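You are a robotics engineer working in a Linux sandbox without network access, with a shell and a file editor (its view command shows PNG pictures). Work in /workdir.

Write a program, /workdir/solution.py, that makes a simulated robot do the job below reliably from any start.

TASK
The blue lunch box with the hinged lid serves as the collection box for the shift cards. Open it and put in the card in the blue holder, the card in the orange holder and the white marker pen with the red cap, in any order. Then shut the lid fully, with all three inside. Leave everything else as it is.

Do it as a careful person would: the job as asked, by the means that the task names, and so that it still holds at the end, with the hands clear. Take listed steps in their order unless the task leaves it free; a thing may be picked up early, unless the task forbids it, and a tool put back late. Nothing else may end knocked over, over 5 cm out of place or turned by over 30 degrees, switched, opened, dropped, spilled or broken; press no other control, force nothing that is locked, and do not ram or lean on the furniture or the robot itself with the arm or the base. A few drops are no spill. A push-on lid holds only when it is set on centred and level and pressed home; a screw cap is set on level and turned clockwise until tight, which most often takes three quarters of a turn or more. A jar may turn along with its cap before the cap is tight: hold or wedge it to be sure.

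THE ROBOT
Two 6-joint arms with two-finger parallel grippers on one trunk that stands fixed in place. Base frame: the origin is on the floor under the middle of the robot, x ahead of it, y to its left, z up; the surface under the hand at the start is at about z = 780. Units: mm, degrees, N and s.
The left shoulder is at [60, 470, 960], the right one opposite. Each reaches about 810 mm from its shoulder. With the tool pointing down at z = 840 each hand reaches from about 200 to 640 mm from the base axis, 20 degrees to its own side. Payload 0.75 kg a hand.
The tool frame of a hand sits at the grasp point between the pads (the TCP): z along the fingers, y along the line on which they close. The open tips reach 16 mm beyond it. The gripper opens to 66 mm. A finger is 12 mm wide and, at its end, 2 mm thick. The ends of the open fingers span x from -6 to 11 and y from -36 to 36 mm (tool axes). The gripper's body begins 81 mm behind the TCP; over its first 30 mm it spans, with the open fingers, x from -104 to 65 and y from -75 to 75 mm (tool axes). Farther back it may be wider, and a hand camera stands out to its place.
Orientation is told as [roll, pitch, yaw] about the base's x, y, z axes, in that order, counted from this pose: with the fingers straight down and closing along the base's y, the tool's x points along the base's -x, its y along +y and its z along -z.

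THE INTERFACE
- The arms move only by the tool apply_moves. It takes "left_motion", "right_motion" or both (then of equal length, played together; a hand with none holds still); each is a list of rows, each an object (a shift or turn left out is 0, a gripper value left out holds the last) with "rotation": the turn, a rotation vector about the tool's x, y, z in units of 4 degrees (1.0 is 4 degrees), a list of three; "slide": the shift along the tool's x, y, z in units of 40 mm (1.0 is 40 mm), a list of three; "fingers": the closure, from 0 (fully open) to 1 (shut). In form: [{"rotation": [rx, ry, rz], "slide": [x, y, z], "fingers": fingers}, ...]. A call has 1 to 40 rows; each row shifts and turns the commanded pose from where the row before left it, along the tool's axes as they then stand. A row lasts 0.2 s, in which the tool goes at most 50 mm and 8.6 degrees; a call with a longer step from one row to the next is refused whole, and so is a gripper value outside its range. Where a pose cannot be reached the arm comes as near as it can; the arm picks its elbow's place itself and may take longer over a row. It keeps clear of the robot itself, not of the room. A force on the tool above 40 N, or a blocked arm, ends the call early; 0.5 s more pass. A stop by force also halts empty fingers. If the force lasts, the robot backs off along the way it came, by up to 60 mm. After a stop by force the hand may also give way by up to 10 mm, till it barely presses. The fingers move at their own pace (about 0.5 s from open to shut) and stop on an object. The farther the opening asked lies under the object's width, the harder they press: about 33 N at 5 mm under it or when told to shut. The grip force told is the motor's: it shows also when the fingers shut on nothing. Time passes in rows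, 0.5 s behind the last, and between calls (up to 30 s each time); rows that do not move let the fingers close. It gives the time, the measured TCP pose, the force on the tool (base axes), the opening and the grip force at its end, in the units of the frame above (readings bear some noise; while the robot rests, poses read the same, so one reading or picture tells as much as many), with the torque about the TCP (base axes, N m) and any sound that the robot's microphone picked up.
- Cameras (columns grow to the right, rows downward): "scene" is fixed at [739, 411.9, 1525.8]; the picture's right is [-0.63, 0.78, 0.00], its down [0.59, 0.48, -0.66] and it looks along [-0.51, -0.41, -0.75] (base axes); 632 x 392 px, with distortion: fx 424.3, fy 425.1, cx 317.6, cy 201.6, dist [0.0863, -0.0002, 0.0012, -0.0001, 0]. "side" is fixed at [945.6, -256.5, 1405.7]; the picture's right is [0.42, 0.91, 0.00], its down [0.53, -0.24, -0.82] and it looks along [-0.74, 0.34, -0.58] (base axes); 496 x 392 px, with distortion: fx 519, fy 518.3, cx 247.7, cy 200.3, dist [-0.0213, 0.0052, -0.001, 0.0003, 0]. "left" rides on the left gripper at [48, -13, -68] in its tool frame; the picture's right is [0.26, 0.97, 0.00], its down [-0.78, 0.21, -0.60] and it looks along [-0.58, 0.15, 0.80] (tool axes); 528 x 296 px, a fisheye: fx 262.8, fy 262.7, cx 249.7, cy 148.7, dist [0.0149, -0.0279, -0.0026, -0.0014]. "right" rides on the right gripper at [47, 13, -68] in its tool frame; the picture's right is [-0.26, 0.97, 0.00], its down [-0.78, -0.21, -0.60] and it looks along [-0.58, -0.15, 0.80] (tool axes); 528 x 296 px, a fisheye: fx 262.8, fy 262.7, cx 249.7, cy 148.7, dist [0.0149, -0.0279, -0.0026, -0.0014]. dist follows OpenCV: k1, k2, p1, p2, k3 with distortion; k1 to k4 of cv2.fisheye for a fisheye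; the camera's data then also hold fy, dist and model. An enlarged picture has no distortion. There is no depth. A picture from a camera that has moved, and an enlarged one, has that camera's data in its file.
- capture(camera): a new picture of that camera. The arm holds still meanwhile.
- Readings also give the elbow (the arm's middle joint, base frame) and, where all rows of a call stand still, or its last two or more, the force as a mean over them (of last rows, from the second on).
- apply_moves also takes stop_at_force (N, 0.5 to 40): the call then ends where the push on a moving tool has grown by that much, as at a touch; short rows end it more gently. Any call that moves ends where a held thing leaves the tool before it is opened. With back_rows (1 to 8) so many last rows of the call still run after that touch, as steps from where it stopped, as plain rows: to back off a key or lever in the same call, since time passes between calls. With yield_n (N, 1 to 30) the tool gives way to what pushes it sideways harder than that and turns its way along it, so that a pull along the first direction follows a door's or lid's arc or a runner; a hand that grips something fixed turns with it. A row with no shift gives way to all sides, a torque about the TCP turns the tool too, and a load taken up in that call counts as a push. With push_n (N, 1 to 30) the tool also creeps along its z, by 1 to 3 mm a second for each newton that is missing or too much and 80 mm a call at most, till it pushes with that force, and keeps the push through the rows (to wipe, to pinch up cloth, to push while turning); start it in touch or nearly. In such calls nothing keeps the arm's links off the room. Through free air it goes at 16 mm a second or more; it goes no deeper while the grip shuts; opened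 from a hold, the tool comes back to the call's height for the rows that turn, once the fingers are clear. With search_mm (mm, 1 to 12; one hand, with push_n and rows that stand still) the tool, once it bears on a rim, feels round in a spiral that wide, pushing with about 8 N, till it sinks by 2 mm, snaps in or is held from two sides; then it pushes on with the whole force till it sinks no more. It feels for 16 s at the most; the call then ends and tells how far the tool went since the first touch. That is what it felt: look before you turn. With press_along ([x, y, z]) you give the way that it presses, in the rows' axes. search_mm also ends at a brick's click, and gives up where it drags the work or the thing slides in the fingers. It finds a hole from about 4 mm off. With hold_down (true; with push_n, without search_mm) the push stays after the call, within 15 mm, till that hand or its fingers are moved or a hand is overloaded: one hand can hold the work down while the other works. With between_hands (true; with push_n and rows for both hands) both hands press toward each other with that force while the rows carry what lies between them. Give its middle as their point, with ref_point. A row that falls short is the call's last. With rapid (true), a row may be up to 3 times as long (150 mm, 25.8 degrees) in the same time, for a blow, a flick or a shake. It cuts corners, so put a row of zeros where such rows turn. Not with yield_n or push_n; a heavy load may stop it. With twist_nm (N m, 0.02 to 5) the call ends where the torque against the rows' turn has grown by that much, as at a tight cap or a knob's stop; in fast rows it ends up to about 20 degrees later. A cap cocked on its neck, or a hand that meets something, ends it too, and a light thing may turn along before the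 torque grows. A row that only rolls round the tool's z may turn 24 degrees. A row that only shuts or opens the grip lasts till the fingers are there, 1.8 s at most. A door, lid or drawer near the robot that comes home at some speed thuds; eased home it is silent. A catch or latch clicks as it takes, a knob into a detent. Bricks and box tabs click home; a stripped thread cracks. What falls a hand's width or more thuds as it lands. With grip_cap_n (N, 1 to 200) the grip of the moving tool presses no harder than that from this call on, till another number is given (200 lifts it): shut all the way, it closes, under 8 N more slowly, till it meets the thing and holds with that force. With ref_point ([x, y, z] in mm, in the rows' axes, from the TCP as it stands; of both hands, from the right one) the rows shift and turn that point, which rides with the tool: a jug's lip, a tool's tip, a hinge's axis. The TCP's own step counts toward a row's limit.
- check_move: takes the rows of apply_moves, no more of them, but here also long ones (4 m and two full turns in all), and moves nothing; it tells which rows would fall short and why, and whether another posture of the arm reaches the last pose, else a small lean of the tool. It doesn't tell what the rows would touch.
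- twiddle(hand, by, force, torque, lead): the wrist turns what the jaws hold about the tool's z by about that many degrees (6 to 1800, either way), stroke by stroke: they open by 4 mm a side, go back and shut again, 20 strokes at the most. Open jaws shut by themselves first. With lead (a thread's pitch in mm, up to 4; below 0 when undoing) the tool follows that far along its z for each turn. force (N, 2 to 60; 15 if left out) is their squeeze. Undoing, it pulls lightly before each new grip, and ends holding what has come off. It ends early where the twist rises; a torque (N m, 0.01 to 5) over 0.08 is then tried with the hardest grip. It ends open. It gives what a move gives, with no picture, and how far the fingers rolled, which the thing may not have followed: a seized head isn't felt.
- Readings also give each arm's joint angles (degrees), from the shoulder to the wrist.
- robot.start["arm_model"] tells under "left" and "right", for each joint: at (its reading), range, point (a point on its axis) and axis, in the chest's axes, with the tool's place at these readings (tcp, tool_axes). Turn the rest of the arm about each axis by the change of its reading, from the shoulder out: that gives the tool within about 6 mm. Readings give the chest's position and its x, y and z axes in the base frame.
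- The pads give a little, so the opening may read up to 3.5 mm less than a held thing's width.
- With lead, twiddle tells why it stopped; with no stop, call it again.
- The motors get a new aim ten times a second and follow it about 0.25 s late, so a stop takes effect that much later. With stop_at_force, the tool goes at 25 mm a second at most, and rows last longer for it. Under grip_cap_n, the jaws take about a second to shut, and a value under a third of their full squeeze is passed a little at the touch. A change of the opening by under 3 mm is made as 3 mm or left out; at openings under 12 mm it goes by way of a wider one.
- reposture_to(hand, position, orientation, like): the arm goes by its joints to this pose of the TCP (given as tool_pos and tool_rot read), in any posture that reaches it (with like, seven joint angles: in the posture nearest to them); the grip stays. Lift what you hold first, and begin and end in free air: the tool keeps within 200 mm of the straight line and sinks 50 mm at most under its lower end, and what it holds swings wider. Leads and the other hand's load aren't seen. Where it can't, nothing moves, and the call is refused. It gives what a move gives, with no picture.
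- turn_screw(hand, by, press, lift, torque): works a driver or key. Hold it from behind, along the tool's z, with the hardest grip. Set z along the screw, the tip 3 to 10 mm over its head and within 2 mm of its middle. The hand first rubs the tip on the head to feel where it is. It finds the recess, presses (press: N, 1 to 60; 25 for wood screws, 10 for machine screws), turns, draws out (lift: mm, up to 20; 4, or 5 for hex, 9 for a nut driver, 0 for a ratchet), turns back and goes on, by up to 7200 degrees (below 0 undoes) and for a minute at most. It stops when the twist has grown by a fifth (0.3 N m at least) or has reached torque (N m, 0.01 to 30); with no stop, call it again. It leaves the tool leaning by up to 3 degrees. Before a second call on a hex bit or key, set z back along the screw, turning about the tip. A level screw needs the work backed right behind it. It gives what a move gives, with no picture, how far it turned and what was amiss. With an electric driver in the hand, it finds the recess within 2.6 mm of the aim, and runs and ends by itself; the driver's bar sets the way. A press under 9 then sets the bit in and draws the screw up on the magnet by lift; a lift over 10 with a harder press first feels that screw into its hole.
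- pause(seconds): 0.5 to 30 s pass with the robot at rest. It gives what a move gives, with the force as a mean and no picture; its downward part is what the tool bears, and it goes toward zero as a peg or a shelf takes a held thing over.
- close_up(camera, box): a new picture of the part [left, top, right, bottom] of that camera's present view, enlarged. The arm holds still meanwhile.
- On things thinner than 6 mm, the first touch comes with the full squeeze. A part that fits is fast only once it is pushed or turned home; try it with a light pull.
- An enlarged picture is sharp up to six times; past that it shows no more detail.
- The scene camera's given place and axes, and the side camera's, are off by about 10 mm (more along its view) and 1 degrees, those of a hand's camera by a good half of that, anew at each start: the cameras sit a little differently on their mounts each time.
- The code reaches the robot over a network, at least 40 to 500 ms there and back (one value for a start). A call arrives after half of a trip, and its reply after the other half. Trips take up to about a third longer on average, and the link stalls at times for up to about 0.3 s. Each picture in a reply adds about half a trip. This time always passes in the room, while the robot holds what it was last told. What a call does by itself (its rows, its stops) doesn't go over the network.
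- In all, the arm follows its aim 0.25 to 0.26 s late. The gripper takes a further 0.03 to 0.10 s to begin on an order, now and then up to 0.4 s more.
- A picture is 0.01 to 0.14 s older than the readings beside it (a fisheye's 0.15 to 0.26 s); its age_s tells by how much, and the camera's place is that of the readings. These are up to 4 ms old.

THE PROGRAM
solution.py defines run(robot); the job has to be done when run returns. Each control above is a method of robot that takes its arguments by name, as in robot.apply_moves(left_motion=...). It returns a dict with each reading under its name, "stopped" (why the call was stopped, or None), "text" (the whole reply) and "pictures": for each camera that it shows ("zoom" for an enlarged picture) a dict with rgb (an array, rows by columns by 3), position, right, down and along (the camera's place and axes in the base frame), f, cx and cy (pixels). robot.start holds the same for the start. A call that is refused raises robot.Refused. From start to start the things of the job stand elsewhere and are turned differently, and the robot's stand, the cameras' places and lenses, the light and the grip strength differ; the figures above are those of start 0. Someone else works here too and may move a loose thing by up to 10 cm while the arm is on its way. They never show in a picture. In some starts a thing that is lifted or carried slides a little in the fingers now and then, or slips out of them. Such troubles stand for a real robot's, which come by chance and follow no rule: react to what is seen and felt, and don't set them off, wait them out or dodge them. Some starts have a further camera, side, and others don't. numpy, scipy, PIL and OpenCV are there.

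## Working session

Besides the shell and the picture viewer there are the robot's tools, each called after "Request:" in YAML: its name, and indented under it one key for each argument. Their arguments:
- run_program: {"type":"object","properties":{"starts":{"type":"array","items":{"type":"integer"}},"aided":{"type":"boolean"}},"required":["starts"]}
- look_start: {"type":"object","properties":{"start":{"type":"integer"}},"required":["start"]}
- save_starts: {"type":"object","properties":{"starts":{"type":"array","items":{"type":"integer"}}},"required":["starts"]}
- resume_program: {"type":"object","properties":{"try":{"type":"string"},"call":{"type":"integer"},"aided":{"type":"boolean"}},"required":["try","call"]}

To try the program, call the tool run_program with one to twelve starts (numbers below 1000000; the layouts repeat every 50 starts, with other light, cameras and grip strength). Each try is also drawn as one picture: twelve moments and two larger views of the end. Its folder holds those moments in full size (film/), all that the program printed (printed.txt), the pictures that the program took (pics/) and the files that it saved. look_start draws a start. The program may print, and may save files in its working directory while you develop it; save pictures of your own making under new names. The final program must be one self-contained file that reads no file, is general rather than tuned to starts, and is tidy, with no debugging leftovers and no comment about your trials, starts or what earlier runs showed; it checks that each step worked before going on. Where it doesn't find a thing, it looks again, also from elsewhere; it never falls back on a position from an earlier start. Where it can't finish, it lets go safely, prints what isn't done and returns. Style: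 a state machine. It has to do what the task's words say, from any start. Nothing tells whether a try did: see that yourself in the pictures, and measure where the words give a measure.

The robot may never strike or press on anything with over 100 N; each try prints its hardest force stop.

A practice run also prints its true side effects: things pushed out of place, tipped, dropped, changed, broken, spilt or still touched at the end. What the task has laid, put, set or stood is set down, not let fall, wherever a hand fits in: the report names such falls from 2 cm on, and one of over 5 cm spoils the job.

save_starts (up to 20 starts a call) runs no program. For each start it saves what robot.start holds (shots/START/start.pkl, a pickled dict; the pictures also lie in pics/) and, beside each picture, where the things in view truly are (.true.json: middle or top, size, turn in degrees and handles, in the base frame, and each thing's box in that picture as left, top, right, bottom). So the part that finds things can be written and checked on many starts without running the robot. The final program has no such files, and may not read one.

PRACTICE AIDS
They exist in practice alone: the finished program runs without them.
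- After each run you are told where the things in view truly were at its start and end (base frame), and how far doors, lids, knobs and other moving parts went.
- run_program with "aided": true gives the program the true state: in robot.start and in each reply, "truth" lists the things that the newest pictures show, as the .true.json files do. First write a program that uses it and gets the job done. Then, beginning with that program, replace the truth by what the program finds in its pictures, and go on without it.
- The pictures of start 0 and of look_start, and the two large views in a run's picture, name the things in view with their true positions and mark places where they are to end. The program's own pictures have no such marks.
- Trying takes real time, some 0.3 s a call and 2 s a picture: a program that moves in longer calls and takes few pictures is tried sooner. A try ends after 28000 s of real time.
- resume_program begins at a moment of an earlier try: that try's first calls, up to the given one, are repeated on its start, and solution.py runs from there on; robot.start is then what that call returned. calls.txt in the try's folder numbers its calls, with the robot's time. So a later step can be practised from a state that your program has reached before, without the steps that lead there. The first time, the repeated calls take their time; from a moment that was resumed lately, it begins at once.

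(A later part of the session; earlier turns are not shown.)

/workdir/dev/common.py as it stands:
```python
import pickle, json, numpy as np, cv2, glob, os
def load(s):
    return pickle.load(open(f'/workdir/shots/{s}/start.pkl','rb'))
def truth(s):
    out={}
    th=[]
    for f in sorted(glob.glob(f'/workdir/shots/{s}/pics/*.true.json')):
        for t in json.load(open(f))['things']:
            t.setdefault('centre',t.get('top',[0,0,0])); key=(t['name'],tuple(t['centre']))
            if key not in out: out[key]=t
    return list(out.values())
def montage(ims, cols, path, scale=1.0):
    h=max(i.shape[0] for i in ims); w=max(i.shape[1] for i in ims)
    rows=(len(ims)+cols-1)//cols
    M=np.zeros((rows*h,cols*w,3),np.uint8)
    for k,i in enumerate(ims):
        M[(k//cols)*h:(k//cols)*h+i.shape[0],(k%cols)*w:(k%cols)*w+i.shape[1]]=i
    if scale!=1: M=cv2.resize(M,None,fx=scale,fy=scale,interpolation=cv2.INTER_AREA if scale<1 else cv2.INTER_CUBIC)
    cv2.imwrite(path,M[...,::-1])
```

```bash
cd /workdir; cat src/p2_vision.py; cat src/p3_shapes.py
```

```text
# ---------------------------------------------------------------- pictures

TABLE_COLOUR = np.array([78.0, 155.0, 122.0])


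def ramp(values, low, high):
    return np.clip((values - low) / (high - low), 0, 1)


def sample(image, pixels):
    """Image values at an array of pixel positions; zero outside the picture."""
    grid = np.nan_to_num(pixels, nan=-9).clip(-9, 9999).astype(np.float32).reshape(-1, pixels.shape[-2], 2)
    values = cv2.remap(image, grid, None, cv2.INTER_LINEAR, borderMode=cv2.BORDER_CONSTANT)
    return values.reshape(pixels.shape[:-1] + image.shape[2:])


def colour_maps(rgb):
    """How much each pixel looks like each colour, with the bench mat as the white balance."""
    image = cv2.GaussianBlur(rgb.astype(np.float32), (0, 0), 0.6) + 1
    r, g, b = np.moveaxis(image, -1, 0)
    mat = (g - r > 0.25 * g) & (g - b > 0.06 * g) & (g > 60)
    if mat.mean() > 0.02:
        seen = np.median(image[mat], axis=0)
        brightness = np.percentile(g[mat], 70) / seen[1]
        image *= TABLE_COLOUR / seen / brightness
    top, bottom = image.max(-1), image.min(-1)
    hue = (g - b) / np.maximum(r - b, 1)
    maps = {
        'table': ramp((g - r) / (g + 10), 0.16, 0.3) * ramp((g - b) / (g + 10), 0.02, 0.1),
        'blue': ramp((b - g) / (b + 15), 0.12, 0.2) * ramp(b - r, 15, 35),
        'orange': ramp((r - b) / r, 0.1, 0.25) * ramp(hue, 0.15, 0.3) * ramp(hue, 1.1, 0.85) * ramp(r, 110, 150),
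        'red': ramp((r - np.maximum(g, b)) / r, 0.08, 0.2) * ramp(r, 50, 80) * ramp(hue, 0.35, 0.2),
        'white': ramp(bottom, 95, 150) * ramp((top - bottom) / top, 0.32, 0.2),
        'dark': ramp(top, 125, 95) * ramp(top - bottom, 38, 24),
        'darkness': -top / 100,
        'blueness': (b - g) / 80,
        'paleness': (r + b - 2 * g) / 110,
        'redness': (r - g) / 110,
        'whiteness': bottom / 130,
    }
    maps['pen'] = np.maximum(maps['red'], ramp(bottom, 70, 110) * (1 - maps['table']) * (1 - maps['blue']))
    return {name: values.astype(np.float32) for name, values in maps.items()}


class View:
    """A picture with its camera's lens and place."""

    def __init__(self, picture):
        self.rgb = picture['rgb']
        self.maps = colour_maps(self.rgb)
        self.position = np.array(picture['position'], float)
        axes = np.column_stack([picture['right'], picture['down'], picture['along']])
        self.axes = Rotation.from_matrix(axes).as_matrix()
        self.focal = np.array([picture['f'], picture.get('fy', picture['f'])])
        self.centre = np.array([picture['cx'], picture['cy']])
        self.fisheye = picture.get('model') == 'fisheye'
        self.distortion = np.pad(np.array(picture.get('dist', []), float), (0, 5))[:5]
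        self.seen = np.ones(self.rgb.shape[:2], np.float32)

    def project(self, points):
        x, y, z = np.moveaxis((points - self.position) @ self.axes, -1, 0)
        k = self.distortion
        if self.fisheye:
            radius = np.hypot(x, y) + 1e-9
            angle = np.arctan2(radius, z)
            scale = angle * np.polyval([k[3], k[2], k[1], k[0], 1], angle ** 2) / radius
            flat, valid = np.stack([x * scale, y * scale], -1), angle < 1.15
        else:
            x, y = x / z, y / z
            square = x * x + y * y
            scale = np.polyval([k[4], k[1], k[0], 1], square)
            flat = np.stack([x * scale + 2 * k[2] * x * y + k[3] * (square + 2 * x * x),
                             y * scale + 2 * k[3] * x * y + k[2] * (square + 2 * y * y)], -1)
            valid = (z > 0) & (square < 1.5)
        return np.where(valid[..., None], flat * self.focal + self.centre, np.nan)

    def flatten(self, points, towards):
        """Distortion-free image coordinates for a camera that faces a given point."""
        along = unit(towards - self.position)
        right = unit(np.cross(self.axes[:, 1], along))
        local = (points - self.position) @ np.column_stack([right, np.cross(along, right), along])
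        return (1000 * local[:, :2] / np.maximum(local[:, 2:], 1)).astype(np.float32)

    def cast(self, points, level):
        """Where the rays through these points meet a level plane."""
        rays = points - self.position
        return self.position + rays * (level - self.position[2]) / np.minimum(rays[:, 2:], -20)

    def hide(self, parts, margin=2):
        """Marks the image of these convex parts as telling nothing about what lies behind them."""
        for part in parts:
            hull = cv2.convexHull(self.flatten(part, part.mean(0)), returnPoints=False).ravel()
            rim = np.linspace(part[hull], part[np.roll(hull, -1)], 8, axis=1).reshape(-1, 3)
            pixels = self.project(rim)
            pixels = pixels[np.isfinite(pixels[:, 0])].round().astype(np.int32)
            if len(pixels) > 2:
                cv2.fillPoly(self.seen, [pixels], 0)
                cv2.polylines(self.seen, [pixels], True, 0, 2 * margin)

    def outline(self, parts, spacing):
        """Points on the outline of a union of convex parts, and the outline's direction there."""
        towards = np.vstack(parts).mean(0)
        flats = [self.flatten(part, towards) for part in parts]
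        hulls = [cv2.convexHull(flat, returnPoints=False).ravel() for flat in flats]
        points, directions = [], []
        for index, (part, hull) in enumerate(zip(parts, hulls)):
            starts, steps = part[hull], part[np.roll(hull, -1)] - part[hull]
            lengths = norm(np.roll(flats[index][hull], -1, 0) - flats[index][hull])
            ends = np.cumsum(lengths)
            marks = np.arange(0, ends[-1], 1000 * spacing / norm(towards - self.position))
            edge = np.searchsorted(ends, marks, side='right')
            rim = starts[edge] + steps[edge] * (1 - (ends[edge] - marks) / lengths[edge])[:, None]
            flat_rim, free = self.flatten(rim, towards), np.ones(len(rim), bool)
            for other in range(len(parts)):
                if other != index:
                    corners = flats[other][hulls[other]]
                    sides, offsets = np.roll(corners, -1, 0) - corners, flat_rim[:, None] - corners
                    free &= (sides[:, 0] * offsets[..., 1] - sides[:, 1] * offsets[..., 0] < 0).any(1)
            points.append(rim[free])
            directions.append(unit(steps[edge])[free])
        return np.vstack(points), np.vstack(directions)

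    def edges(self, points, directions, reach, contrast, inside, outside):
        """The nearest edge across the outline at each point: place, outward normal and strength."""
        pixels = self.project(points)
        tangents = unit(self.project(points + 0.2 * directions) - pixels)
        normals = np.column_stack([tangents[:, 1], -tangents[:, 0]])
        offsets = np.arange(-reach - 4, reach + 4.1, 0.5)
        lines = pixels[:, None] + offsets[:, None] * normals[:, None]
        profile, seen = sample(contrast, lines), sample(self.seen, lines)
        drop = profile[:, 6:-10] - profile[:, 10:-6]
        inner, outer = sample(inside, lines) * seen, sample(outside, lines) * seen
        fitting = np.maximum(inner[:, :-16], inner[:, 4:-12]) * np.maximum(outer[:, 16:], outer[:, 12:-4])
        score = drop * fitting * np.exp(-0.7 * (offsets[8:-8] / reach) ** 2)
        rows, best = np.arange(len(points)), score[:, 1:-1].argmax(1) + 1
        before, peak, after = drop[rows, best - 1], drop[rows, best], drop[rows, best + 1]
        shift = np.clip(0.25 * (after - before) / np.maximum(2 * peak - before - after, 1e-4), -0.7, 0.7)
        found = pixels + (offsets[8:-8][best] + shift)[:, None] * normals
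        return np.nan_to_num(found), np.nan_to_num(normals), ramp(peak * fitting[rows, best], 0.06, 0.2)


def least_squares(residuals, start, weights, spread, scale):
    """Robust Gauss-Newton steps on pixel residuals; spread is each unknown's prior deviation from zero."""
    x = np.array(start, float)
    for _ in range(4):
        error = np.nan_to_num(residuals(x), nan=1e3)
        slopes = np.nan_to_num(np.column_stack([(residuals(x + step) - error) / 0.01 for step in 0.01 * np.eye(len(x))]))
        trust = 0.3 * weights / (1 + (error / scale) ** 2) ** 2 / max(scale, 1)
        normal = slopes.T @ (slopes * trust[:, None]) + np.diag(1 / np.square(spread))
        x -= np.linalg.solve(normal, slopes.T @ (trust * error) + x / np.square(spread))
    return x, np.nan_to_num(residuals(x), nan=1e3), np.sqrt(np.diag(np.linalg.inv(normal)))


# ---------------------------------------------------------------- shapes and finding them

class Shape:
    """What a thing looks like, in its own frame (origin on the table under its middle).

    patches: (colour, convex part), painted in order, for the coarse search.
    contours: (convex parts, contrast map, inner colour, outer colour), for the edge fit.
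    """

    def __init__(self, patches, contours, level, period):
        self.patches, self.contours, self.level, self.period = patches, contours, level, period

    def parts(self, place):
        return [on_table(place, part) for _, part in self.patches]


def card_shape(colour, contrast):
    holder, label = cuboid((-43, 43), (-27, 27), (0.4, 5.6)), cuboid((-36, 36), (-20, 20), (6,))
    return Shape([(colour, holder), ('white', label)],
                 [([holder], contrast, colour, 'table'), ([label], 'whiteness', 'white', colour)], 5, 180)


def pen_shape():
    barrel, cap = rod(0, (-67.5, 21), 8.2, (0, 8.6)), rod(0, (21, 66.5), 9, (0, 9))
    return Shape([('white', barrel), ('red', cap)], [([barrel, cap], 'paleness', 'pen', 'table')], 9, 360)


# The box's own x axis points to the side with the lip.
HINGE = np.array([-71.0, 0.0, 44.0])
LID_OPEN = 105.0
BOX_FLOOR, BOX_RIM, BOX_TOP = 4.0, 43.0, 67.0


def with_lid(points, angle):
    """Points on the shut lid, after it has swung up by this angle."""
    return (np.asarray(points, float) - HINGE) @ turn(1, -angle).T + HINGE


def box_shape(lid_angle):
    body = np.vstack([rounded_ring(63, 99, 23, 0), rounded_ring(69, 105, 25, BOX_RIM)])
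    lid = np.vstack([rounded_ring(69, 105, 25, 44), rounded_ring(66.5, 102.5, 24, 63.5), rounded_ring(60, 96, 22, BOX_TOP)])
    lip = rod(1, (-33, 33), 3.5, (71.5, 51))
    parts = [body, with_lid(lid, lid_angle), with_lid(lip, lid_angle)]
    return Shape([('blue', part) for part in parts], [(parts, 'blueness', 'blue', 'table')], 35, 360 if lid_angle else 180)


ITEMS = {'blue card': card_shape('blue', 'blueness'), 'orange card': card_shape('orange', 'redness'), 'pen': pen_shape()}
SHUT_BOX, OPEN_BOX = box_shape(0), box_shape(LID_OPEN)


def plane_grid(centre, radius, cell, level):
    steps = np.arange(-(radius // cell), radius // cell + 1) * cell
    x, y = np.meshgrid(centre[0] + steps, centre[1] + steps)
    return np.dstack([x, y, np.full(x.shape, TABLE + level)])


def search(view, shape, centre, radius, yaws=None, surround='table', cell=3.0):
    """The score (0 to 1) and place of the best match of a shape within a radius of a point."""
    yaws = np.arange(0, shape.period, 7.5) if yaws is None else yaws
    outlines = [[view.cast(part, TABLE + shape.level)[:, :2] - centre[:2] for part in shape.parts([*centre[:2], yaw])]
                for yaw in yaws]
    half = int(min(max(np.abs(np.vstack(outline)).max() for outline in outlines), 330) / cell) + 7
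    grid = plane_grid(centre, radius + half * cell, cell, shape.level)
    pixels = view.project(grid)
    known = sample(view.seen * (1 - view.maps['dark']), pixels)
    colours = list(dict.fromkeys(colour for colour, _ in shape.patches))
    evidence = [sample(view.maps[colour], pixels) * known + 0.3 * (1 - known) for colour in colours]
    if len(colours) > 1:
        evidence[0] = cv2.dilate(evidence[0], np.ones((2, 2)))
    around = sample(view.maps[surround], pixels) * known + 0.6 * (1 - known)
    within = norm(grid[half:-half, half:-half, :2] - centre[:2]) <= radius
    best = (0.0, np.array([*centre[:2], yaws[0]]))
    for yaw, outline in zip(yaws, outlines):
        template = np.zeros((2 * half + 1, 2 * half + 1), np.uint8)
        for (colour, _), corners in zip(shape.patches, outline):
            hull = cv2.convexHull(np.round(16 * (corners / cell + half)).astype(np.int32))
            cv2.fillConvexPoly(template, hull, colours.index(colour) + 1, shift=4)
        distance = cv2.distanceTransform((template == 0).astype(np.uint8), cv2.DIST_L2, 3) * cell
        masks = [template == index + 1 for index in range(len(colours))] + [(distance > 2) & (distance < 13)]
        score = within.astype(np.float32)
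        for image, mask in zip(evidence + [around], masks):
            score *= cv2.matchTemplate(image, np.float32(mask / max(mask.sum(), 1)), cv2.TM_CCORR)
        row, column = np.unravel_index(score.argmax(), score.shape)
        if score[row, column] > best[0]:
            best = (float(score[row, column]), np.array([*grid[row + half, column + half, :2], yaw]))
    return best


class Fit:
    """A shape fitted to its edges in a view, together with the view's own error in height and tilt.

    The camera truly stands `lift` higher than told and is turned by `tilt` about the pivot.
    `support` is the share of the outline that lies on an edge in the picture.
    """

    def __init__(self, view, shape, place, pivot, tilt_spread, lift_spread, slack=14.0):
        self.view, self.guess, self.pivot = view, np.array(place, float), pivot
        spread = np.array([40, 40, 20, tilt_spread, tilt_spread, lift_spread])
        per_mm = view.focal[0] / norm(on_table(place, [0, 0, shape.level]) - view.position)
        reach = max(slack * per_mm, 5)
        x = np.zeros(6)
        for reach in np.maximum(reach * np.array([1, 1, 0.6, 0.35, 0.2, 0.1]), 2.5).round():
            points, found, normals, weights = self.match(shape, x, reach, max(3.0, 1.5 / per_mm))
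            x, error, self.deviation = least_squares(
                lambda x: ((view.project(self.as_seen(x, points)) - found) * normals).sum(1), x, weights, spread, reach / 3)
        self.place, self.tilt, self.lift = self.guess + x[:3], from_rotvec([x[3], x[4], 0]), x[5]
        self.x = x
        self.support = float(np.mean(weights * (np.abs(error) < 1 + 0.5 * per_mm)))

    def as_seen(self, x, points):
        """Where the thing's own points appear to lie, to the uncorrected camera."""
        return (on_table(self.guess + x[:3], points) - x[5] * Z - self.pivot) @ from_rotvec([x[3], x[4], 0]) + self.pivot

    def match(self, shape, x, reach, spacing):
        origin, *axes = self.as_seen(x, np.vstack([np.zeros(3), np.eye(3)]))
        matches = []
        for parts, *maps in shape.contours:
            points, directions = self.view.outline([self.as_seen(x, part) for part in parts], spacing)
            edges = self.view.edges(points, directions, reach, *(self.view.maps[name] for name in maps))
            matches.append(((points - origin) @ (np.array(axes) - origin).T, *edges))
        return [np.concatenate(column) for column in zip(*matches)]


def front_evidence(fit):
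    """Above zero if the lip is on the fitted box's +x side and the hinges on its -x side."""
    view = fit.view
    shade = np.log(cv2.GaussianBlur(view.rgb[..., 2].astype(np.float32), (0, 0), 0.6) + 10)
    usable = (1 - view.maps['dark']) * (1 - view.maps['white']) * (1 - view.maps['red']) * view.seen

    def step(side, depth, heights, lighter, darker):
        """How much lighter one stretch of a long wall is than its neighbour, on both halves of the wall."""
        steps = []
        for half in (1, -1):
            stretches = [cuboid([side * depth], half * np.linspace(*span, 6), heights) for span in (lighter, darker)]
            pixels = view.project(fit.as_seen(fit.x, np.array(stretches)))
            if sample(usable, pixels).mean(1).min() > 0.7:
                steps.append(np.subtract(*sample(shade, pixels).mean(1)))
        return np.clip(np.mean(steps), -0.3, 0.3) if steps else 0.0

    def lip_like(side):
        lip = step(side, 73, (51, 52.5, 54), (10, 28), (42, 60))
        plate = step(side, 70.5, (30, 33, 36), (28, 35), (12, 22))
        hinge = step(side, 72.5, (41, 43, 45), (43, 60), (28, 34))
        return lip + plate - hinge

    return lip_like(1) - lip_like(-1)


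# ---------------------------------------------------------------- the hand and its camera

OPEN_WIDTH = 66.0
TIP = np.array([4.2, 0.0, 16.0])


def finger_corners(side, width, back):
    """The four corners of a finger's section, `back` mm behind its tip, in tool axes."""
    outer = width / 2 + 0.3 + min(0.46 * back, 27.5)
    inner = width / 2 + 0.08 * back
    return cuboid((-0.9 - min(0.34 * back, 25), 9.3 + min(0.22 * back, 20)), (side * inner, side * outer), (16 - back,))


def finger_parts(width):
    return [np.vstack([finger_corners(side, width, back) for back in backs])
            for side in (1, -1) for backs in ((0, 30), (30, 58))]


def finger_edges():
    """The straight edges of the open fingers that the hand camera sees: points and directions."""
    points, directions = [], []
    for side in (1, -1):
        near, far = np.array([9.3, side * 33.16, 16]), np.array([-0.95, side * 33.0, 16])
        ridge, pad = np.array([0.198, side * 0.451, -1]), np.array([-0.331, side * 0.083, -1])
        for start, end, count in ((near + 24 * ridge, near + ridge, 14),
                                  (0.8 * near + 0.2 * far, 0.2 * near + 0.8 * far, 6),
                                  (far + 1.5 * pad, far + 30 * pad, 14)):
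            points.append(np.linspace(start, end, count))
            directions.append(np.tile(-side * unit(end - start), (count, 1)))
    return np.vstack(points), np.vstack(directions)


def calibrate_mount(view):
    """Corrects a hand camera's place (given in tool axes) by the open fingers that it shows.

    Returns the share of the fingers' edges that was found.
    """
    points, directions = finger_edges()
    pixels, dark = view.project(points), view.maps['dark']
    tangents = unit(view.project(points + 0.2 * directions) - pixels)
    across = 5 * np.column_stack([tangents[:, 1], -tangents[:, 0]])
    shifts = cuboid(np.arange(-18, 19, 2), np.arange(-16, 17, 2), np.arange(-24, 25, 3))
    pixels = view.project(points[::2] - shifts[:, None])
    scores = (sample(dark, pixels - across[::2]) * (1 - sample(dark, pixels + across[::2]))).mean(1)
    x = np.concatenate([shifts[scores.argmax()], np.zeros(3)])

    def as_seen(x):
        return (points - view.position - x[:3]) @ from_rotvec(x[3:]) + view.position

    for reach in (12, 7, 4, 3):
        found, normals, weights = view.edges(as_seen(x), directions, reach, view.maps['darkness'], dark, 1 - dark)
        x, error, _ = least_squares(lambda x: ((view.project(as_seen(x)) - found) * normals).sum(1),
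                                    x, weights, np.array([5, 5, 7, 0.5, 0.5, 0.5]), reach / 3)
    view.position, view.axes = view.position + x[:3], from_rotvec(x[3:]) @ view.axes
    return float(np.mean(weights * (np.abs(error) < 1.5)))
```

```bash
cd /workdir; cat dev/lib.py; cat dev/arm0.py; cat dev/exp010.py
```

```text
import sys,glob; sys.path.insert(0,'/workdir/dev')
from common import *
from lay import layout
for f in sorted(glob.glob('/workdir/src/p*.py')): exec(compile(open(f).read(),f,'exec'),globals())
def draw(view,pts,col=(255,0,255),im=None,k=2):
    if im is None: im=cv2.resize(view.rgb,None,fx=k,fy=k,interpolation=cv2.INTER_CUBIC)
    px=view.project(pts) if pts.shape[-1]==3 else pts
    for u in px:
        if np.isfinite(u).all(): cv2.circle(im,tuple(((u+.5)*k*8-4).astype(int).tolist()),8,col,-1,shift=3)
    return im
def label(im,t):
    im=np.ascontiguousarray(im); cv2.putText(im,str(t),(3,14),0,0.5,(0,0,0),3); cv2.putText(im,str(t),(3,14),0,0.5,(255,255,0),1); return im
def classes(v):
    m=v.maps; o=np.zeros(v.rgb.shape,np.float32)
    for n,c in dict(table=(0,140,0),blue=(0,60,255),orange=(255,150,0),red=(255,0,0),white=(255,255,255),dark=(90,0,90)).items(): o+=m[n][...,None]*c
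    return o.clip(0,255).astype(np.uint8)
def aligned(s,c):
    S=load(s); L=layout(s); v=View(S['pictures'][c])
    sc,pl=search(v,SHUT_BOX,L['box'],60,[L['box'][2]]); F=Fit(v,SHUT_BOX,pl,v.position,0.7,12); e=F.place-L['box']
    v.axes=F.tilt@v.axes; v.position=v.position+F.lift*Z
    Rz=turn(2,-e[2]); v.axes=Rz@v.axes; v.position=Rz@(v.position-[*F.place[:2],0])+[*L['box'][:2],0]
    return v
def wire(im,v,P,k=2,col=(255,0,255)):
    for i in range(8):
        for b in(1,2,4):
            if not i&b:
                px=v.project(np.linspace(P[i],P[i+b],10)); px=px[np.isfinite(px[:,0])]
                if len(px)>1: cv2.polylines(im,[((px+.5)*k).astype(np.int32)],False,col,1)
def rpy(r): return Rotation.from_euler('xyz',r,degrees=True).as_matrix()@DOWN
def handview(S,h,pic=None):
    v=View(pic or S['pictures'][h]); p=np.array(S[h+'_tool_pos']); R=rpy(S[h+'_tool_rot'])
    v.position=R.T@(v.position-p); v.axes=R.T@v.axes; q=calibrate_mount(v); v.hide(finger_parts(66))
    v.position=p+R@v.position; v.axes=R@v.axes; return v,p,R,q
import numpy as np, cv2, pickle
from scipy.spatial.transform import Rotation as Rot
R0=np.diag([-1.,1,-1])
def rpy(r): return Rot.from_euler('xyz',r,degrees=True).as_matrix()@R0
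def band(h,q):
    p,R,E,W=fk(h,q); S=np.array([60,470*SIDE[h],960.]); u=(W-S)*[1,1,0]; u/=np.linalg.norm(u)
    e,f,g=(E-S)@u/300,(W-E)@u/300,R[:,2]@u/3
    tau=e+0.9*f+0.6*g
    return np.array([-0.15,1.05-1.95*tau,-0.55,-0.45,-0.23,-0.15]),np.array([0.18,max(0.35,1.72-0.83*tau),0.42,-0.05,0.33,0.28])
LOG=[]
class Arm:
    def __init__(s,robot,h):
        s.robot=robot;s.h=h;s.take(robot.start); s.qc=s.q.copy(); s.w=66
    def take(s,r):
        s.r=r; s.p=np.array(r[s.h+'_tool_pos']); s.R=rpy(r[s.h+'_tool_rot']); s.q=ik(s.h,s.p,s.R)
        if s.q is None: s.q=np.delete(r[s.h+'_joint angles'],2)
    def follow(s,qs,f=None,**k):
        q=s.q; qc=s.qc; cmds=[]
        for qd in qs:
            lo,hi=band(s.h,qd); d=qd-q
            qn=qd+np.where(d>0.03,hi,np.where(d<-0.03,lo,np.clip(qc-q,lo,hi)))
            a,A=fk(s.h,qc)[:2]; b,B=fk(s.h,qn)[:2]
            n=int(np.ceil(max(np.linalg.norm(b-a)/45,np.degrees(Rot.from_matrix(A.T@B).magnitude())/8,1e-6)))
            cmds+=list(np.linspace(qc,qn,n+1)[1:]); q,qc=qd,qn
        for i in range(0,len(cmds),40):
            rows=[]; p,R=fk(s.h,s.qc)[:2]
            for c in cmds[i:i+40]:
                p1,R1=fk(s.h,c)[:2]
                rows.append({'rotation':(np.degrees(Rot.from_matrix(R.T@R1).as_rotvec())/4).tolist(),'slide':(R.T@(p1-p)/40).tolist()}); p,R=p1,R1
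                if f is not None: rows[-1]['fingers']=f
            q0=s.q; s.take(s.robot.apply_moves(**{s.h+'_motion':rows},**k)); s.qc=c
            LOG.append((s.h,q0,np.array(cmds[i:i+40]),s.q,s.r['stopped'],s.r[s.h+'_wrist_force'],s.r[s.h+'_wrist_torque']))
            if s.r['stopped']: print('STOP',s.r['text'])
    def line(s,poses,v=8,w=3,**k):
        qs=[]; p,R=s.p,s.R
        for p1,R1 in poses:
            rv=Rot.from_matrix(R.T@R1).as_rotvec(); n=int(np.ceil(max(np.linalg.norm(p1-p)/v,np.degrees(np.linalg.norm(rv))/w,1e-6)))
            for t in np.arange(1,n+1)/n: qs.append(ik(s.h,p+t*(p1-p),R@Rot.from_rotvec(t*rv).as_matrix()))
            p,R=p1,R1
        assert all(q is not None for q in qs)
        s.follow(qs,**k); s.goal=(p,R)
    def joint(s,p,R,**k):
        q=ik(s.h,np.array(p,float),R); n=int(np.ceil(max(np.abs(q-s.q).max()/5,np.linalg.norm(p-s.p)/25)))
        s.follow(np.linspace(s.q,q,n+1)[1:],**k); s.goal=(np.array(p,float),R)
    def show(s,tag=''):
        r=s.r; T=r.get('truth',[])
        lid=[t for t in T if 'lid' in t['name']]; box=[t for t in T if t['name']=='lunch box' and 'tilt' in t]
        print(tag,'t',r['time_s'],'err',np.round(s.p-s.goal[0],1),'q',np.round(s.q),'F',r[s.h+'_wrist_force'],'stop',r['stopped'],
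          'lid',lid and lid[0]['now'],'box',box and (box[0]['centre'],box[0]['yaw'],box[0]['tilt']),[l for l in r['text'].split('\n') if 'heard' in l])
def proj(p,X):
    d=np.asarray(X,float)-p['position']; c=np.array([d@p['right'],d@p['down'],d@p['along']])
    return np.array([p['cx']+p['f']*c[0]/c[2],p['cy']+p['f']*c[1]/c[2]])
def zoom(robot,cam,X,hw,hh):
    p=robot.start['pictures'][cam]; u=proj(p,X); H,W=p['rgb'].shape[:2]
    return robot.close_up(camera=cam,box=[int(np.clip(u[0]-hw,0,W)),int(np.clip(u[1]-hh,0,H)),int(np.clip(u[0]+hw,0,W)),int(np.clip(u[1]+hh,0,H))])
import numpy as np
from scipy.spatial.transform import Rotation as Rot
UPPER=np.hypot(300,60); BEND=np.arctan2(60,300); FORE=300.; HAND=199.8
SIDE={'left':1,'right':-1}
def rx(a): c,s=np.cos(a),np.sin(a); return np.array([[1,0,0],[0,c,-s],[0,s,c]])
def ry(a): c,s=np.cos(a),np.sin(a); return np.array([[c,0,s],[0,1,0],[-s,0,c]])
def rz(a): c,s=np.cos(a),np.sin(a); return np.array([[c,-s,0],[s,c,0],[0,0,1]])
def fk(h,q):
    s=SIDE[h]; q=np.radians(q); S=np.array([60,470*s,960.])
    A=rz(-s*q[0]); E=S+A@ry(q[1]+BEND)@[0,0,UPPER]
    B=A@ry(q[1]+q[2]); W=E+B[:,2]*FORE
    R=B@rz(-s*q[3])@ry(q[4])@rz(-s*q[5])
    return W+R[:,2]*HAND,R,E,W
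def ik(h,p,R,flip=False):
    s=SIDE[h]; S=np.array([60,470*s,960.]); W=p-R[:,2]*HAND-S
    az=np.arctan2(W[1],W[0]); r=np.hypot(W[0],W[1]); d=np.linalg.norm(W)
    c=(d*d-UPPER**2-FORE**2)/(2*UPPER*FORE)
    if c>1: return None
    e=np.arccos(c); a=np.arctan2(r,W[2])-np.arctan2(FORE*np.sin(e),UPPER+FORE*np.cos(e))
    q1=a-BEND; q2=e+BEND
    M=(rz(az)@ry(q1+q2)).T@R
    b=np.arccos(np.clip(M[2,2],-1,1)); al=np.arctan2(M[1,2],M[0,2]); ga=np.arctan2(M[2,1],-M[2,0])
    return np.degrees([-s*az,q1,q2,-s*al,b,-s*ga])
import numpy as np, cv2, pickle
from scipy.spatial.transform import Rotation as Rot
R0=np.diag([-1.,1,-1])
def rpy(r): return Rot.from_euler('xyz',r,degrees=True).as_matrix()@R0
def band(h,q):
    p,R,E,W=fk(h,q); S=np.array([60,470*SIDE[h],960.]); u=(W-S)*[1,1,0]; u/=np.linalg.norm(u)
    e,f,g=(E-S)@u/300,(W-E)@u/300,R[:,2]@u/3
    tau=e+0.9*f+0.6*g
    return np.array([-0.15,1.05-1.95*tau,-0.55,-0.45,-0.23,-0.15]),np.array([0.18,max(0.35,1.72-0.83*tau),0.42,-0.05,0.33,0.28])
LOG=[]
class Arm:
    def __init__(s,robot,h):
        s.robot=robot;s.h=h;s.take(robot.start); s.qc=s.q.copy(); s.w=66
    def take(s,r):
        s.r=r; s.p=np.array(r[s.h+'_tool_pos']); s.R=rpy(r[s.h+'_tool_rot']); s.q=ik(s.h,s.p,s.R)
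        if s.q is None: s.q=np.delete(r[s.h+'_joint angles'],2)
    def follow(s,qs,f=None,**k):
        q=s.q; qc=s.qc; cmds=[]
        for qd in qs:
            lo,hi=band(s.h,qd); d=qd-q
            qn=qd+np.where(d>0.03,hi,np.where(d<-0.03,lo,np.clip(qc-q,lo,hi)))
            a,A=fk(s.h,qc)[:2]; b,B=fk(s.h,qn)[:2]
            n=int(np.ceil(max(np.linalg.norm(b-a)/45,np.degrees(Rot.from_matrix(A.T@B).magnitude())/8,1e-6)))
            cmds+=list(np.linspace(qc,qn,n+1)[1:]); q,qc=qd,qn
        for i in range(0,len(cmds),40):
            rows=[]; p,R=fk(s.h,s.qc)[:2]
            for c in cmds[i:i+40]:
                p1,R1=fk(s.h,c)[:2]
                rows.append({'rotation':(np.degrees(Rot.from_matrix(R.T@R1).as_rotvec())/4).tolist(),'slide':(R.T@(p1-p)/40).tolist()}); p,R=p1,R1
                if f is not None: rows[-1]['fingers']=f
            q0=s.q; s.take(s.robot.apply_moves(**{s.h+'_motion':rows},**k)); s.qc=c
            LOG.append((s.h,q0,np.array(cmds[i:i+40]),s.q,s.r['stopped'],s.r[s.h+'_wrist_force'],s.r[s.h+'_wrist_torque']))
            if s.r['stopped']: print('STOP',s.r['text'])
    def line(s,poses,v=8,w=3,**k):
        qs=[]; p,R=s.p,s.R
        for p1,R1 in poses:
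            rv=Rot.from_matrix(R.T@R1).as_rotvec(); n=int(np.ceil(max(np.linalg.norm(p1-p)/v,np.degrees(np.linalg.norm(rv))/w,1e-6)))
            for t in np.arange(1,n+1)/n: qs.append(ik(s.h,p+t*(p1-p),R@Rot.from_rotvec(t*rv).as_matrix()))
            p,R=p1,R1
        assert all(q is not None for q in qs)
        s.follow(qs,**k); s.goal=(p,R)
    def joint(s,p,R,**k):
        q=ik(s.h,np.array(p,float),R); n=int(np.ceil(max(np.abs(q-s.q).max()/5,np.linalg.norm(p-s.p)/25)))
        s.follow(np.linspace(s.q,q,n+1)[1:],**k); s.goal=(np.array(p,float),R)
    def show(s,tag=''):
        r=s.r; T=r.get('truth',[])
        lid=[t for t in T if 'lid' in t['name']]; box=[t for t in T if t['name']=='lunch box' and 'tilt' in t]
        print(tag,'t',r['time_s'],'err',np.round(s.p-s.goal[0],1),'q',np.round(s.q),'F',r[s.h+'_wrist_force'],'stop',r['stopped'],
          'lid',lid and lid[0]['now'],'box',box and (box[0]['centre'],box[0]['yaw'],box[0]['tilt']),[l for l in r['text'].split('\n') if 'heard' in l])
def proj(p,X):
    d=np.asarray(X,float)-p['position']; c=np.array([d@p['right'],d@p['down'],d@p['along']])
    return np.array([p['cx']+p['f']*c[0]/c[2],p['cy']+p['f']*c[1]/c[2]])
def zoom(robot,cam,X,hw,hh):
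    p=robot.start['pictures'][cam]; u=proj(p,X); H,W=p['rgb'].shape[:2]
    return robot.close_up(camera=cam,box=[int(np.clip(u[0]-hw,0,W)),int(np.clip(u[1]-hh,0,H)),int(np.clip(u[0]+hw,0,W)),int(np.clip(u[1]+hh,0,H))])
Z=np.array([0,0,1.])
def run(robot):
    L=Arm(robot,'left');Rr=Arm(robot,'right')
    Rr.joint([280,-330,1080.],rpy([0,0,0]))
    def state():
        lid=[t for t in L.r['truth'] if 'lid' in t['name']][0]
        H=np.array(lid['pivot']); u=-np.cross(lid['axis'],Z); return H,u/np.linalg.norm(u),lid['now']
    H,u,_=state(); print(H,u)
    def pose(al,r,n,be,s):
        # contact point s mm up the -x edge of the shut fingers
        R=rpy([0,-(90-be),0]); al=np.radians(al)
        c=H+r*(np.cos(al)*u+np.sin(al)*Z)+n*(-np.sin(al)*u+np.cos(al)*Z)
        return c-R@np.array([-1.5-s*np.sin(np.radians(22)),0,16-s*np.cos(np.radians(22))]),R
    for be,s,full in [(68,18,0),(58,22,0),(50,20,1)]:
        H,u,_=state()
        p,R=pose(0,165,4,be,s); L.joint(p+[0,0,70],R,f=1); L.line([(p,R)]); L.show('ready')
        H0=H.copy()
        for r in range(152,134,-2):
            L.line([pose(0,r,4,be,s)],v=2)
            if np.linalg.norm(state()[0]-H0)>0.9: break
        L.show('touch %d'%r); H=H0+(r-146)*u
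        for al in [3,6,12]+([20,30,40,50,60,70,80,90,95] if full else []):
            L.line([pose(al,146-0.1*min(al,20),4,be if al<12 else max(30,be-(al-12)*0.7),s)],v=3); L.show(str((be,al)))
            if al in (12,40,70): zoom(robot,'scene',[500,66,860],60,50); robot.capture(camera='left')
        if not full:
            L.line([pose(1,146,4,be,s)],v=3); L.line([pose(0,165,4,be,s)],v=5); L.show('back')
            L.line([(L.p+[0,0,70],L.R)])
    L.line([(L.p-L.R[:,2]*50,L.R)]); L.show()
    L.joint(np.array([420,66,1000.]),rpy([0,-15,0]),f=0); robot.capture(camera='left')
    L.joint(np.array([300,330,1080.]),rpy([0,0,0]))
    zoom(robot,'scene',[560,66,870],100,90); zoom(robot,'side',[560,66,870],110,110)
    for d in [560,575,585,592,598,560]:
        L.joint(np.array([60+np.sqrt(d*d-140**2),470,900]),rpy([0,0,0])); L.show(str(d))
    pickle.dump(LOG,open('log.pkl','wb'))
```

```bash
cd /workdir; cat dev/common.py dev/lay.py dev/t_gauge.py dev/t_fixed.py; cat shots/0/pics/*scene.true.json | head -120; ls shots/0/pics
```

```text
import pickle, json, numpy as np, cv2, glob, os
def load(s):
    return pickle.load(open(f'/workdir/shots/{s}/start.pkl','rb'))
def truth(s):
    out={}
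    th=[]
    for f in sorted(glob.glob(f'/workdir/shots/{s}/pics/*.true.json')):
        for t in json.load(open(f))['things']:
            t.setdefault('centre',t.get('top',[0,0,0])); key=(t['name'],tuple(t['centre']))
            if key not in out: out[key]=t
    return list(out.values())
def montage(ims, cols, path, scale=1.0):
    h=max(i.shape[0] for i in ims); w=max(i.shape[1] for i in ims)
    rows=(len(ims)+cols-1)//cols
    M=np.zeros((rows*h,cols*w,3),np.uint8)
    for k,i in enumerate(ims):
        M[(k//cols)*h:(k//cols)*h+i.shape[0],(k%cols)*w:(k%cols)*w+i.shape[1]]=i
    if scale!=1: M=cv2.resize(M,None,fx=scale,fy=scale,interpolation=cv2.INTER_AREA if scale<1 else cv2.INTER_CUBIC)
    cv2.imwrite(path,M[...,::-1])
import sys; sys.path.insert(0,'/workdir/dev')
from common import *
def layout(s):
    T=truth(s); L={}
    lid=[t for t in T if 'lid' in t['name'] and 'pivot' in t][0]; u=-np.cross(lid['axis'],[0,0,1]); u/=np.linalg.norm(u)
    c=np.array(lid['pivot'])+71*u
    L['box']=np.array([c[0],c[1],np.degrees(np.arctan2(u[1],u[0]))])
    cs=sorted([t for t in T if t['name']=='shift card holder'],key=lambda t:-t['centre'][1])
    for n,t in zip(['blue','orange'],cs): L[n]=np.array([*t['centre'][:2],t['yaw']])
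    t=[t for t in T if t['name']=='marker pen'][0]; L['pen']=np.array([*t['centre'][:2],t['yaw']])
    g=[t for t in T if 'plunger' in t['name']]
    L['gauge']=np.array(g[0]['centre'][:2]) if g else None
    L['small']=[(t['name'],t['centre'],t['size'],t.get('yaw',0)) for t in T if 'size' in t and t['name'] not in('shift card holder','marker pen','lunch box')]
    return L
if __name__=='__main__':
  for s in range(40):
    L=layout(s); b=L['box']; a=np.radians(b[2]); lip=b[:2]+75*np.array([np.cos(a),np.sin(a)])
    d=lambda p:(int(np.hypot(p[0]-60,p[1]-470)),int(np.hypot(p[0]-60,p[1]+470)))
    print(s,'box',np.round(b).astype(int),'lip',d(lip),'ctr',d(b),'| B',L['blue'].astype(int),d(L['blue']),'O',L['orange'].astype(int),d(L['orange']),'P',L['pen'].astype(int),d(L['pen']),'G',L['gauge'])
from lib import *
G=[cuboid((-90,90),(-140,75),(0,32)),cuboid((-42,42),(-25,25),(180,270)),cuboid((-12,12),(-12,12),(270,312)),cuboid((-15,15),(-125,-95),(32,320)),cuboid((-15,15),(-100,-25),(190,225))]
ims=[]
for s,c in[(4,'scene'),(25,'side'),(26,'side'),(2,'scene'),(38,'side'),(9,'scene')]:
    v=aligned(s,c); g=layout(s)['gauge']; im=cv2.resize(v.rgb,None,fx=3,fy=3,interpolation=cv2.INTER_CUBIC)
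    for P in G: wire(im,v,on_table([*g,0],P),3)
    u=v.project(np.array([*g,920.]))*3; im=np.pad(im,((400,400),(400,400),(0,0))); u=u.astype(int)+400
    ims.append(im[u[1]-330:u[1]+300,u[0]-300:u[0]+300])
montage(ims,3,'/workdir/tmp/m3.png')
ims=[]
for s,c in[(4,'scene'),(25,'side'),(26,'side'),(0,'scene'),(29,'side'),(1,'scene')]:
    v=aligned(s,c); im=v.rgb.copy(); wire(im,v,cuboid((-150,165),(-580,580),(780,833)),1); wire(im,v,cuboid((-75,-35),(-20,20),(833,1300)),1); ims.append(im)
montage(ims,3,'/workdir/tmp/m4.png')
from lib import *
import time
rows=[]
for s in range(40):
    S=load(s); L=layout(s); line=f'{s:2d}'
    for c in('scene','side'):
        v=View(S['pictures'][c]); t0=time.time()
        sc,pl=search(v,SHUT_BOX,np.array([470,0]),420,np.arange(0,180,15),cell=6)
        sc,pl=search(v,SHUT_BOX,pl,50,cell=4)
        F=Fit(v,SHUT_BOX,pl,v.position,0.7,12); e=F.place-L['box']; e[2]=wrap(e[2],180)
        v.axes=F.tilt@v.axes; v.position=v.position+F.lift*Z-[e[0],e[1],0]
        line+=f' | {sc:.2f} {F.support:.2f} {np.hypot(*e[:2]):3.0f} {e[2]:4.1f};'
        v.hide(SHUT_BOX.parts(L['box']))
        for n,k in zip(ITEMS,('blue','orange','pen')):
            sc,pl=search(v,ITEMS[n],np.array([450,40]),480); e=pl-L[k]
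            line+=f' {k[0]} {sc:.2f} {np.hypot(*e[:2]):3.0f} {wrap(e[2],180):3.0f}'
    print(line,f'{time.time()-t0:.1f}s')
{"time_s": 0.0, "things": [{"name": "second lunch box lid", "centre": [524.0, 66.0, 847.0], "handles": [[455.0, 66.0, 830.0]], "moves": "turns", "axis": [0.0, 1.0, 0.0], "pivot": [598.0, 66.0, 824.0], "now": -0.0, "shut_open": [0.0, 105.0], "box": [175, 242, 301, 359]}, {"name": "shift card holder", "centre": [343.0, 211.0, 783.0], "size": [86.0, 54.0, 6.0], "yaw": -168.0, "tilt": 0, "foot_top_z": [780.0, 786.0], "box": [338, 264, 379, 309]}, {"name": "shift card holder", "centre": [367.0, -190.0, 783.0], "size": [86.0, 54.0, 6.0], "yaw": -82.0, "tilt": 0, "foot_top_z": [780.0, 786.0], "box": [194, 183, 237, 212]}, {"name": "marker pen", "centre": [287.0, -99.0, 789.0], "size": [135.0, 20.0, 18.0], "yaw": -80.0, "tilt": 0, "foot_top_z": [780.0, 798.0], "box": [241, 181, 292, 209]}, {"name": "steel hob knob", "centre": [349.0, -292.0, 792.0], "size": [40.0, 40.0, 24.0], "yaw": 176.0, "tilt": 0, "foot_top_z": [780.0, 804.0], "box": [184, 164, 202, 180]}, {"name": "steel hob knob", "centre": [401.0, -291.0, 792.0], "size": [40.0, 40.0, 24.0], "yaw": -180.0, "tilt": 0, "foot_top_z": [780.0, 804.0], "box": [168, 175, 185, 193]}, {"name": "lunch box", "centre": [527.0, 66.0, 801.0], "size": [210.0, 138.0, 43.0], "yaw": -90.0, "tilt": 0, "foot_top_z": [780.0, 823.0], "box": [178, 297, 301, 364]}, {"name": "steel hob knob", "centre": [448.0, -292.0, 792.0], "size": [40.0, 40.0, 24.0], "yaw": -177.0, "tilt": 0, "foot_top_z": [780.0, 804.0], "box": [150, 186, 168, 204]}, {"name": "height gauge set key", "centre": [650.0, -181.0, 977.0], "handles": [[650.0, -174.0, 977.0]], "moves": "slides", "axis": [0.0, -1.0, 0.0], "now": -0.0, "shut_open": [0.0, 5.0], "box":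 [59, 214, 73, 225]}, {"name": "height gauge plunger", "centre": [650.0, -210.0, 1004.0], "handles": [[650.0, -210.0, 1075.0]], "moves": "slides", "axis": [0.0, 0.0, 1.0], "now": -0.0, "shut_open": [0.0, 60.0], "box": [10, 155, 97, 268]}, {"name": "20 mm gauge block", "centre": [515.0, -250.0, 790.0], "size": [35.0, 30.0, 20.0], "yaw": -176.0, "tilt": 0, "foot_top_z": [780.0, 800.0], "box": [133, 210, 157, 232]}, {"name": "drilled valve casting", "centre": [607.0, -79.0, 792.0], "size": [52.0, 28.0, 24.0], "yaw": 180.0, "tilt": 0, "foot_top_z": [780.0, 804.0], "box": [141, 280, 171, 308]}]}000_left.json
000_left.png
000_left.true.json
000_right.json
000_right.png
000_right.true.json
000_scene.json
000_scene.png
000_scene.true.json
000_side.json
000_side.png
000_side.true.json
```

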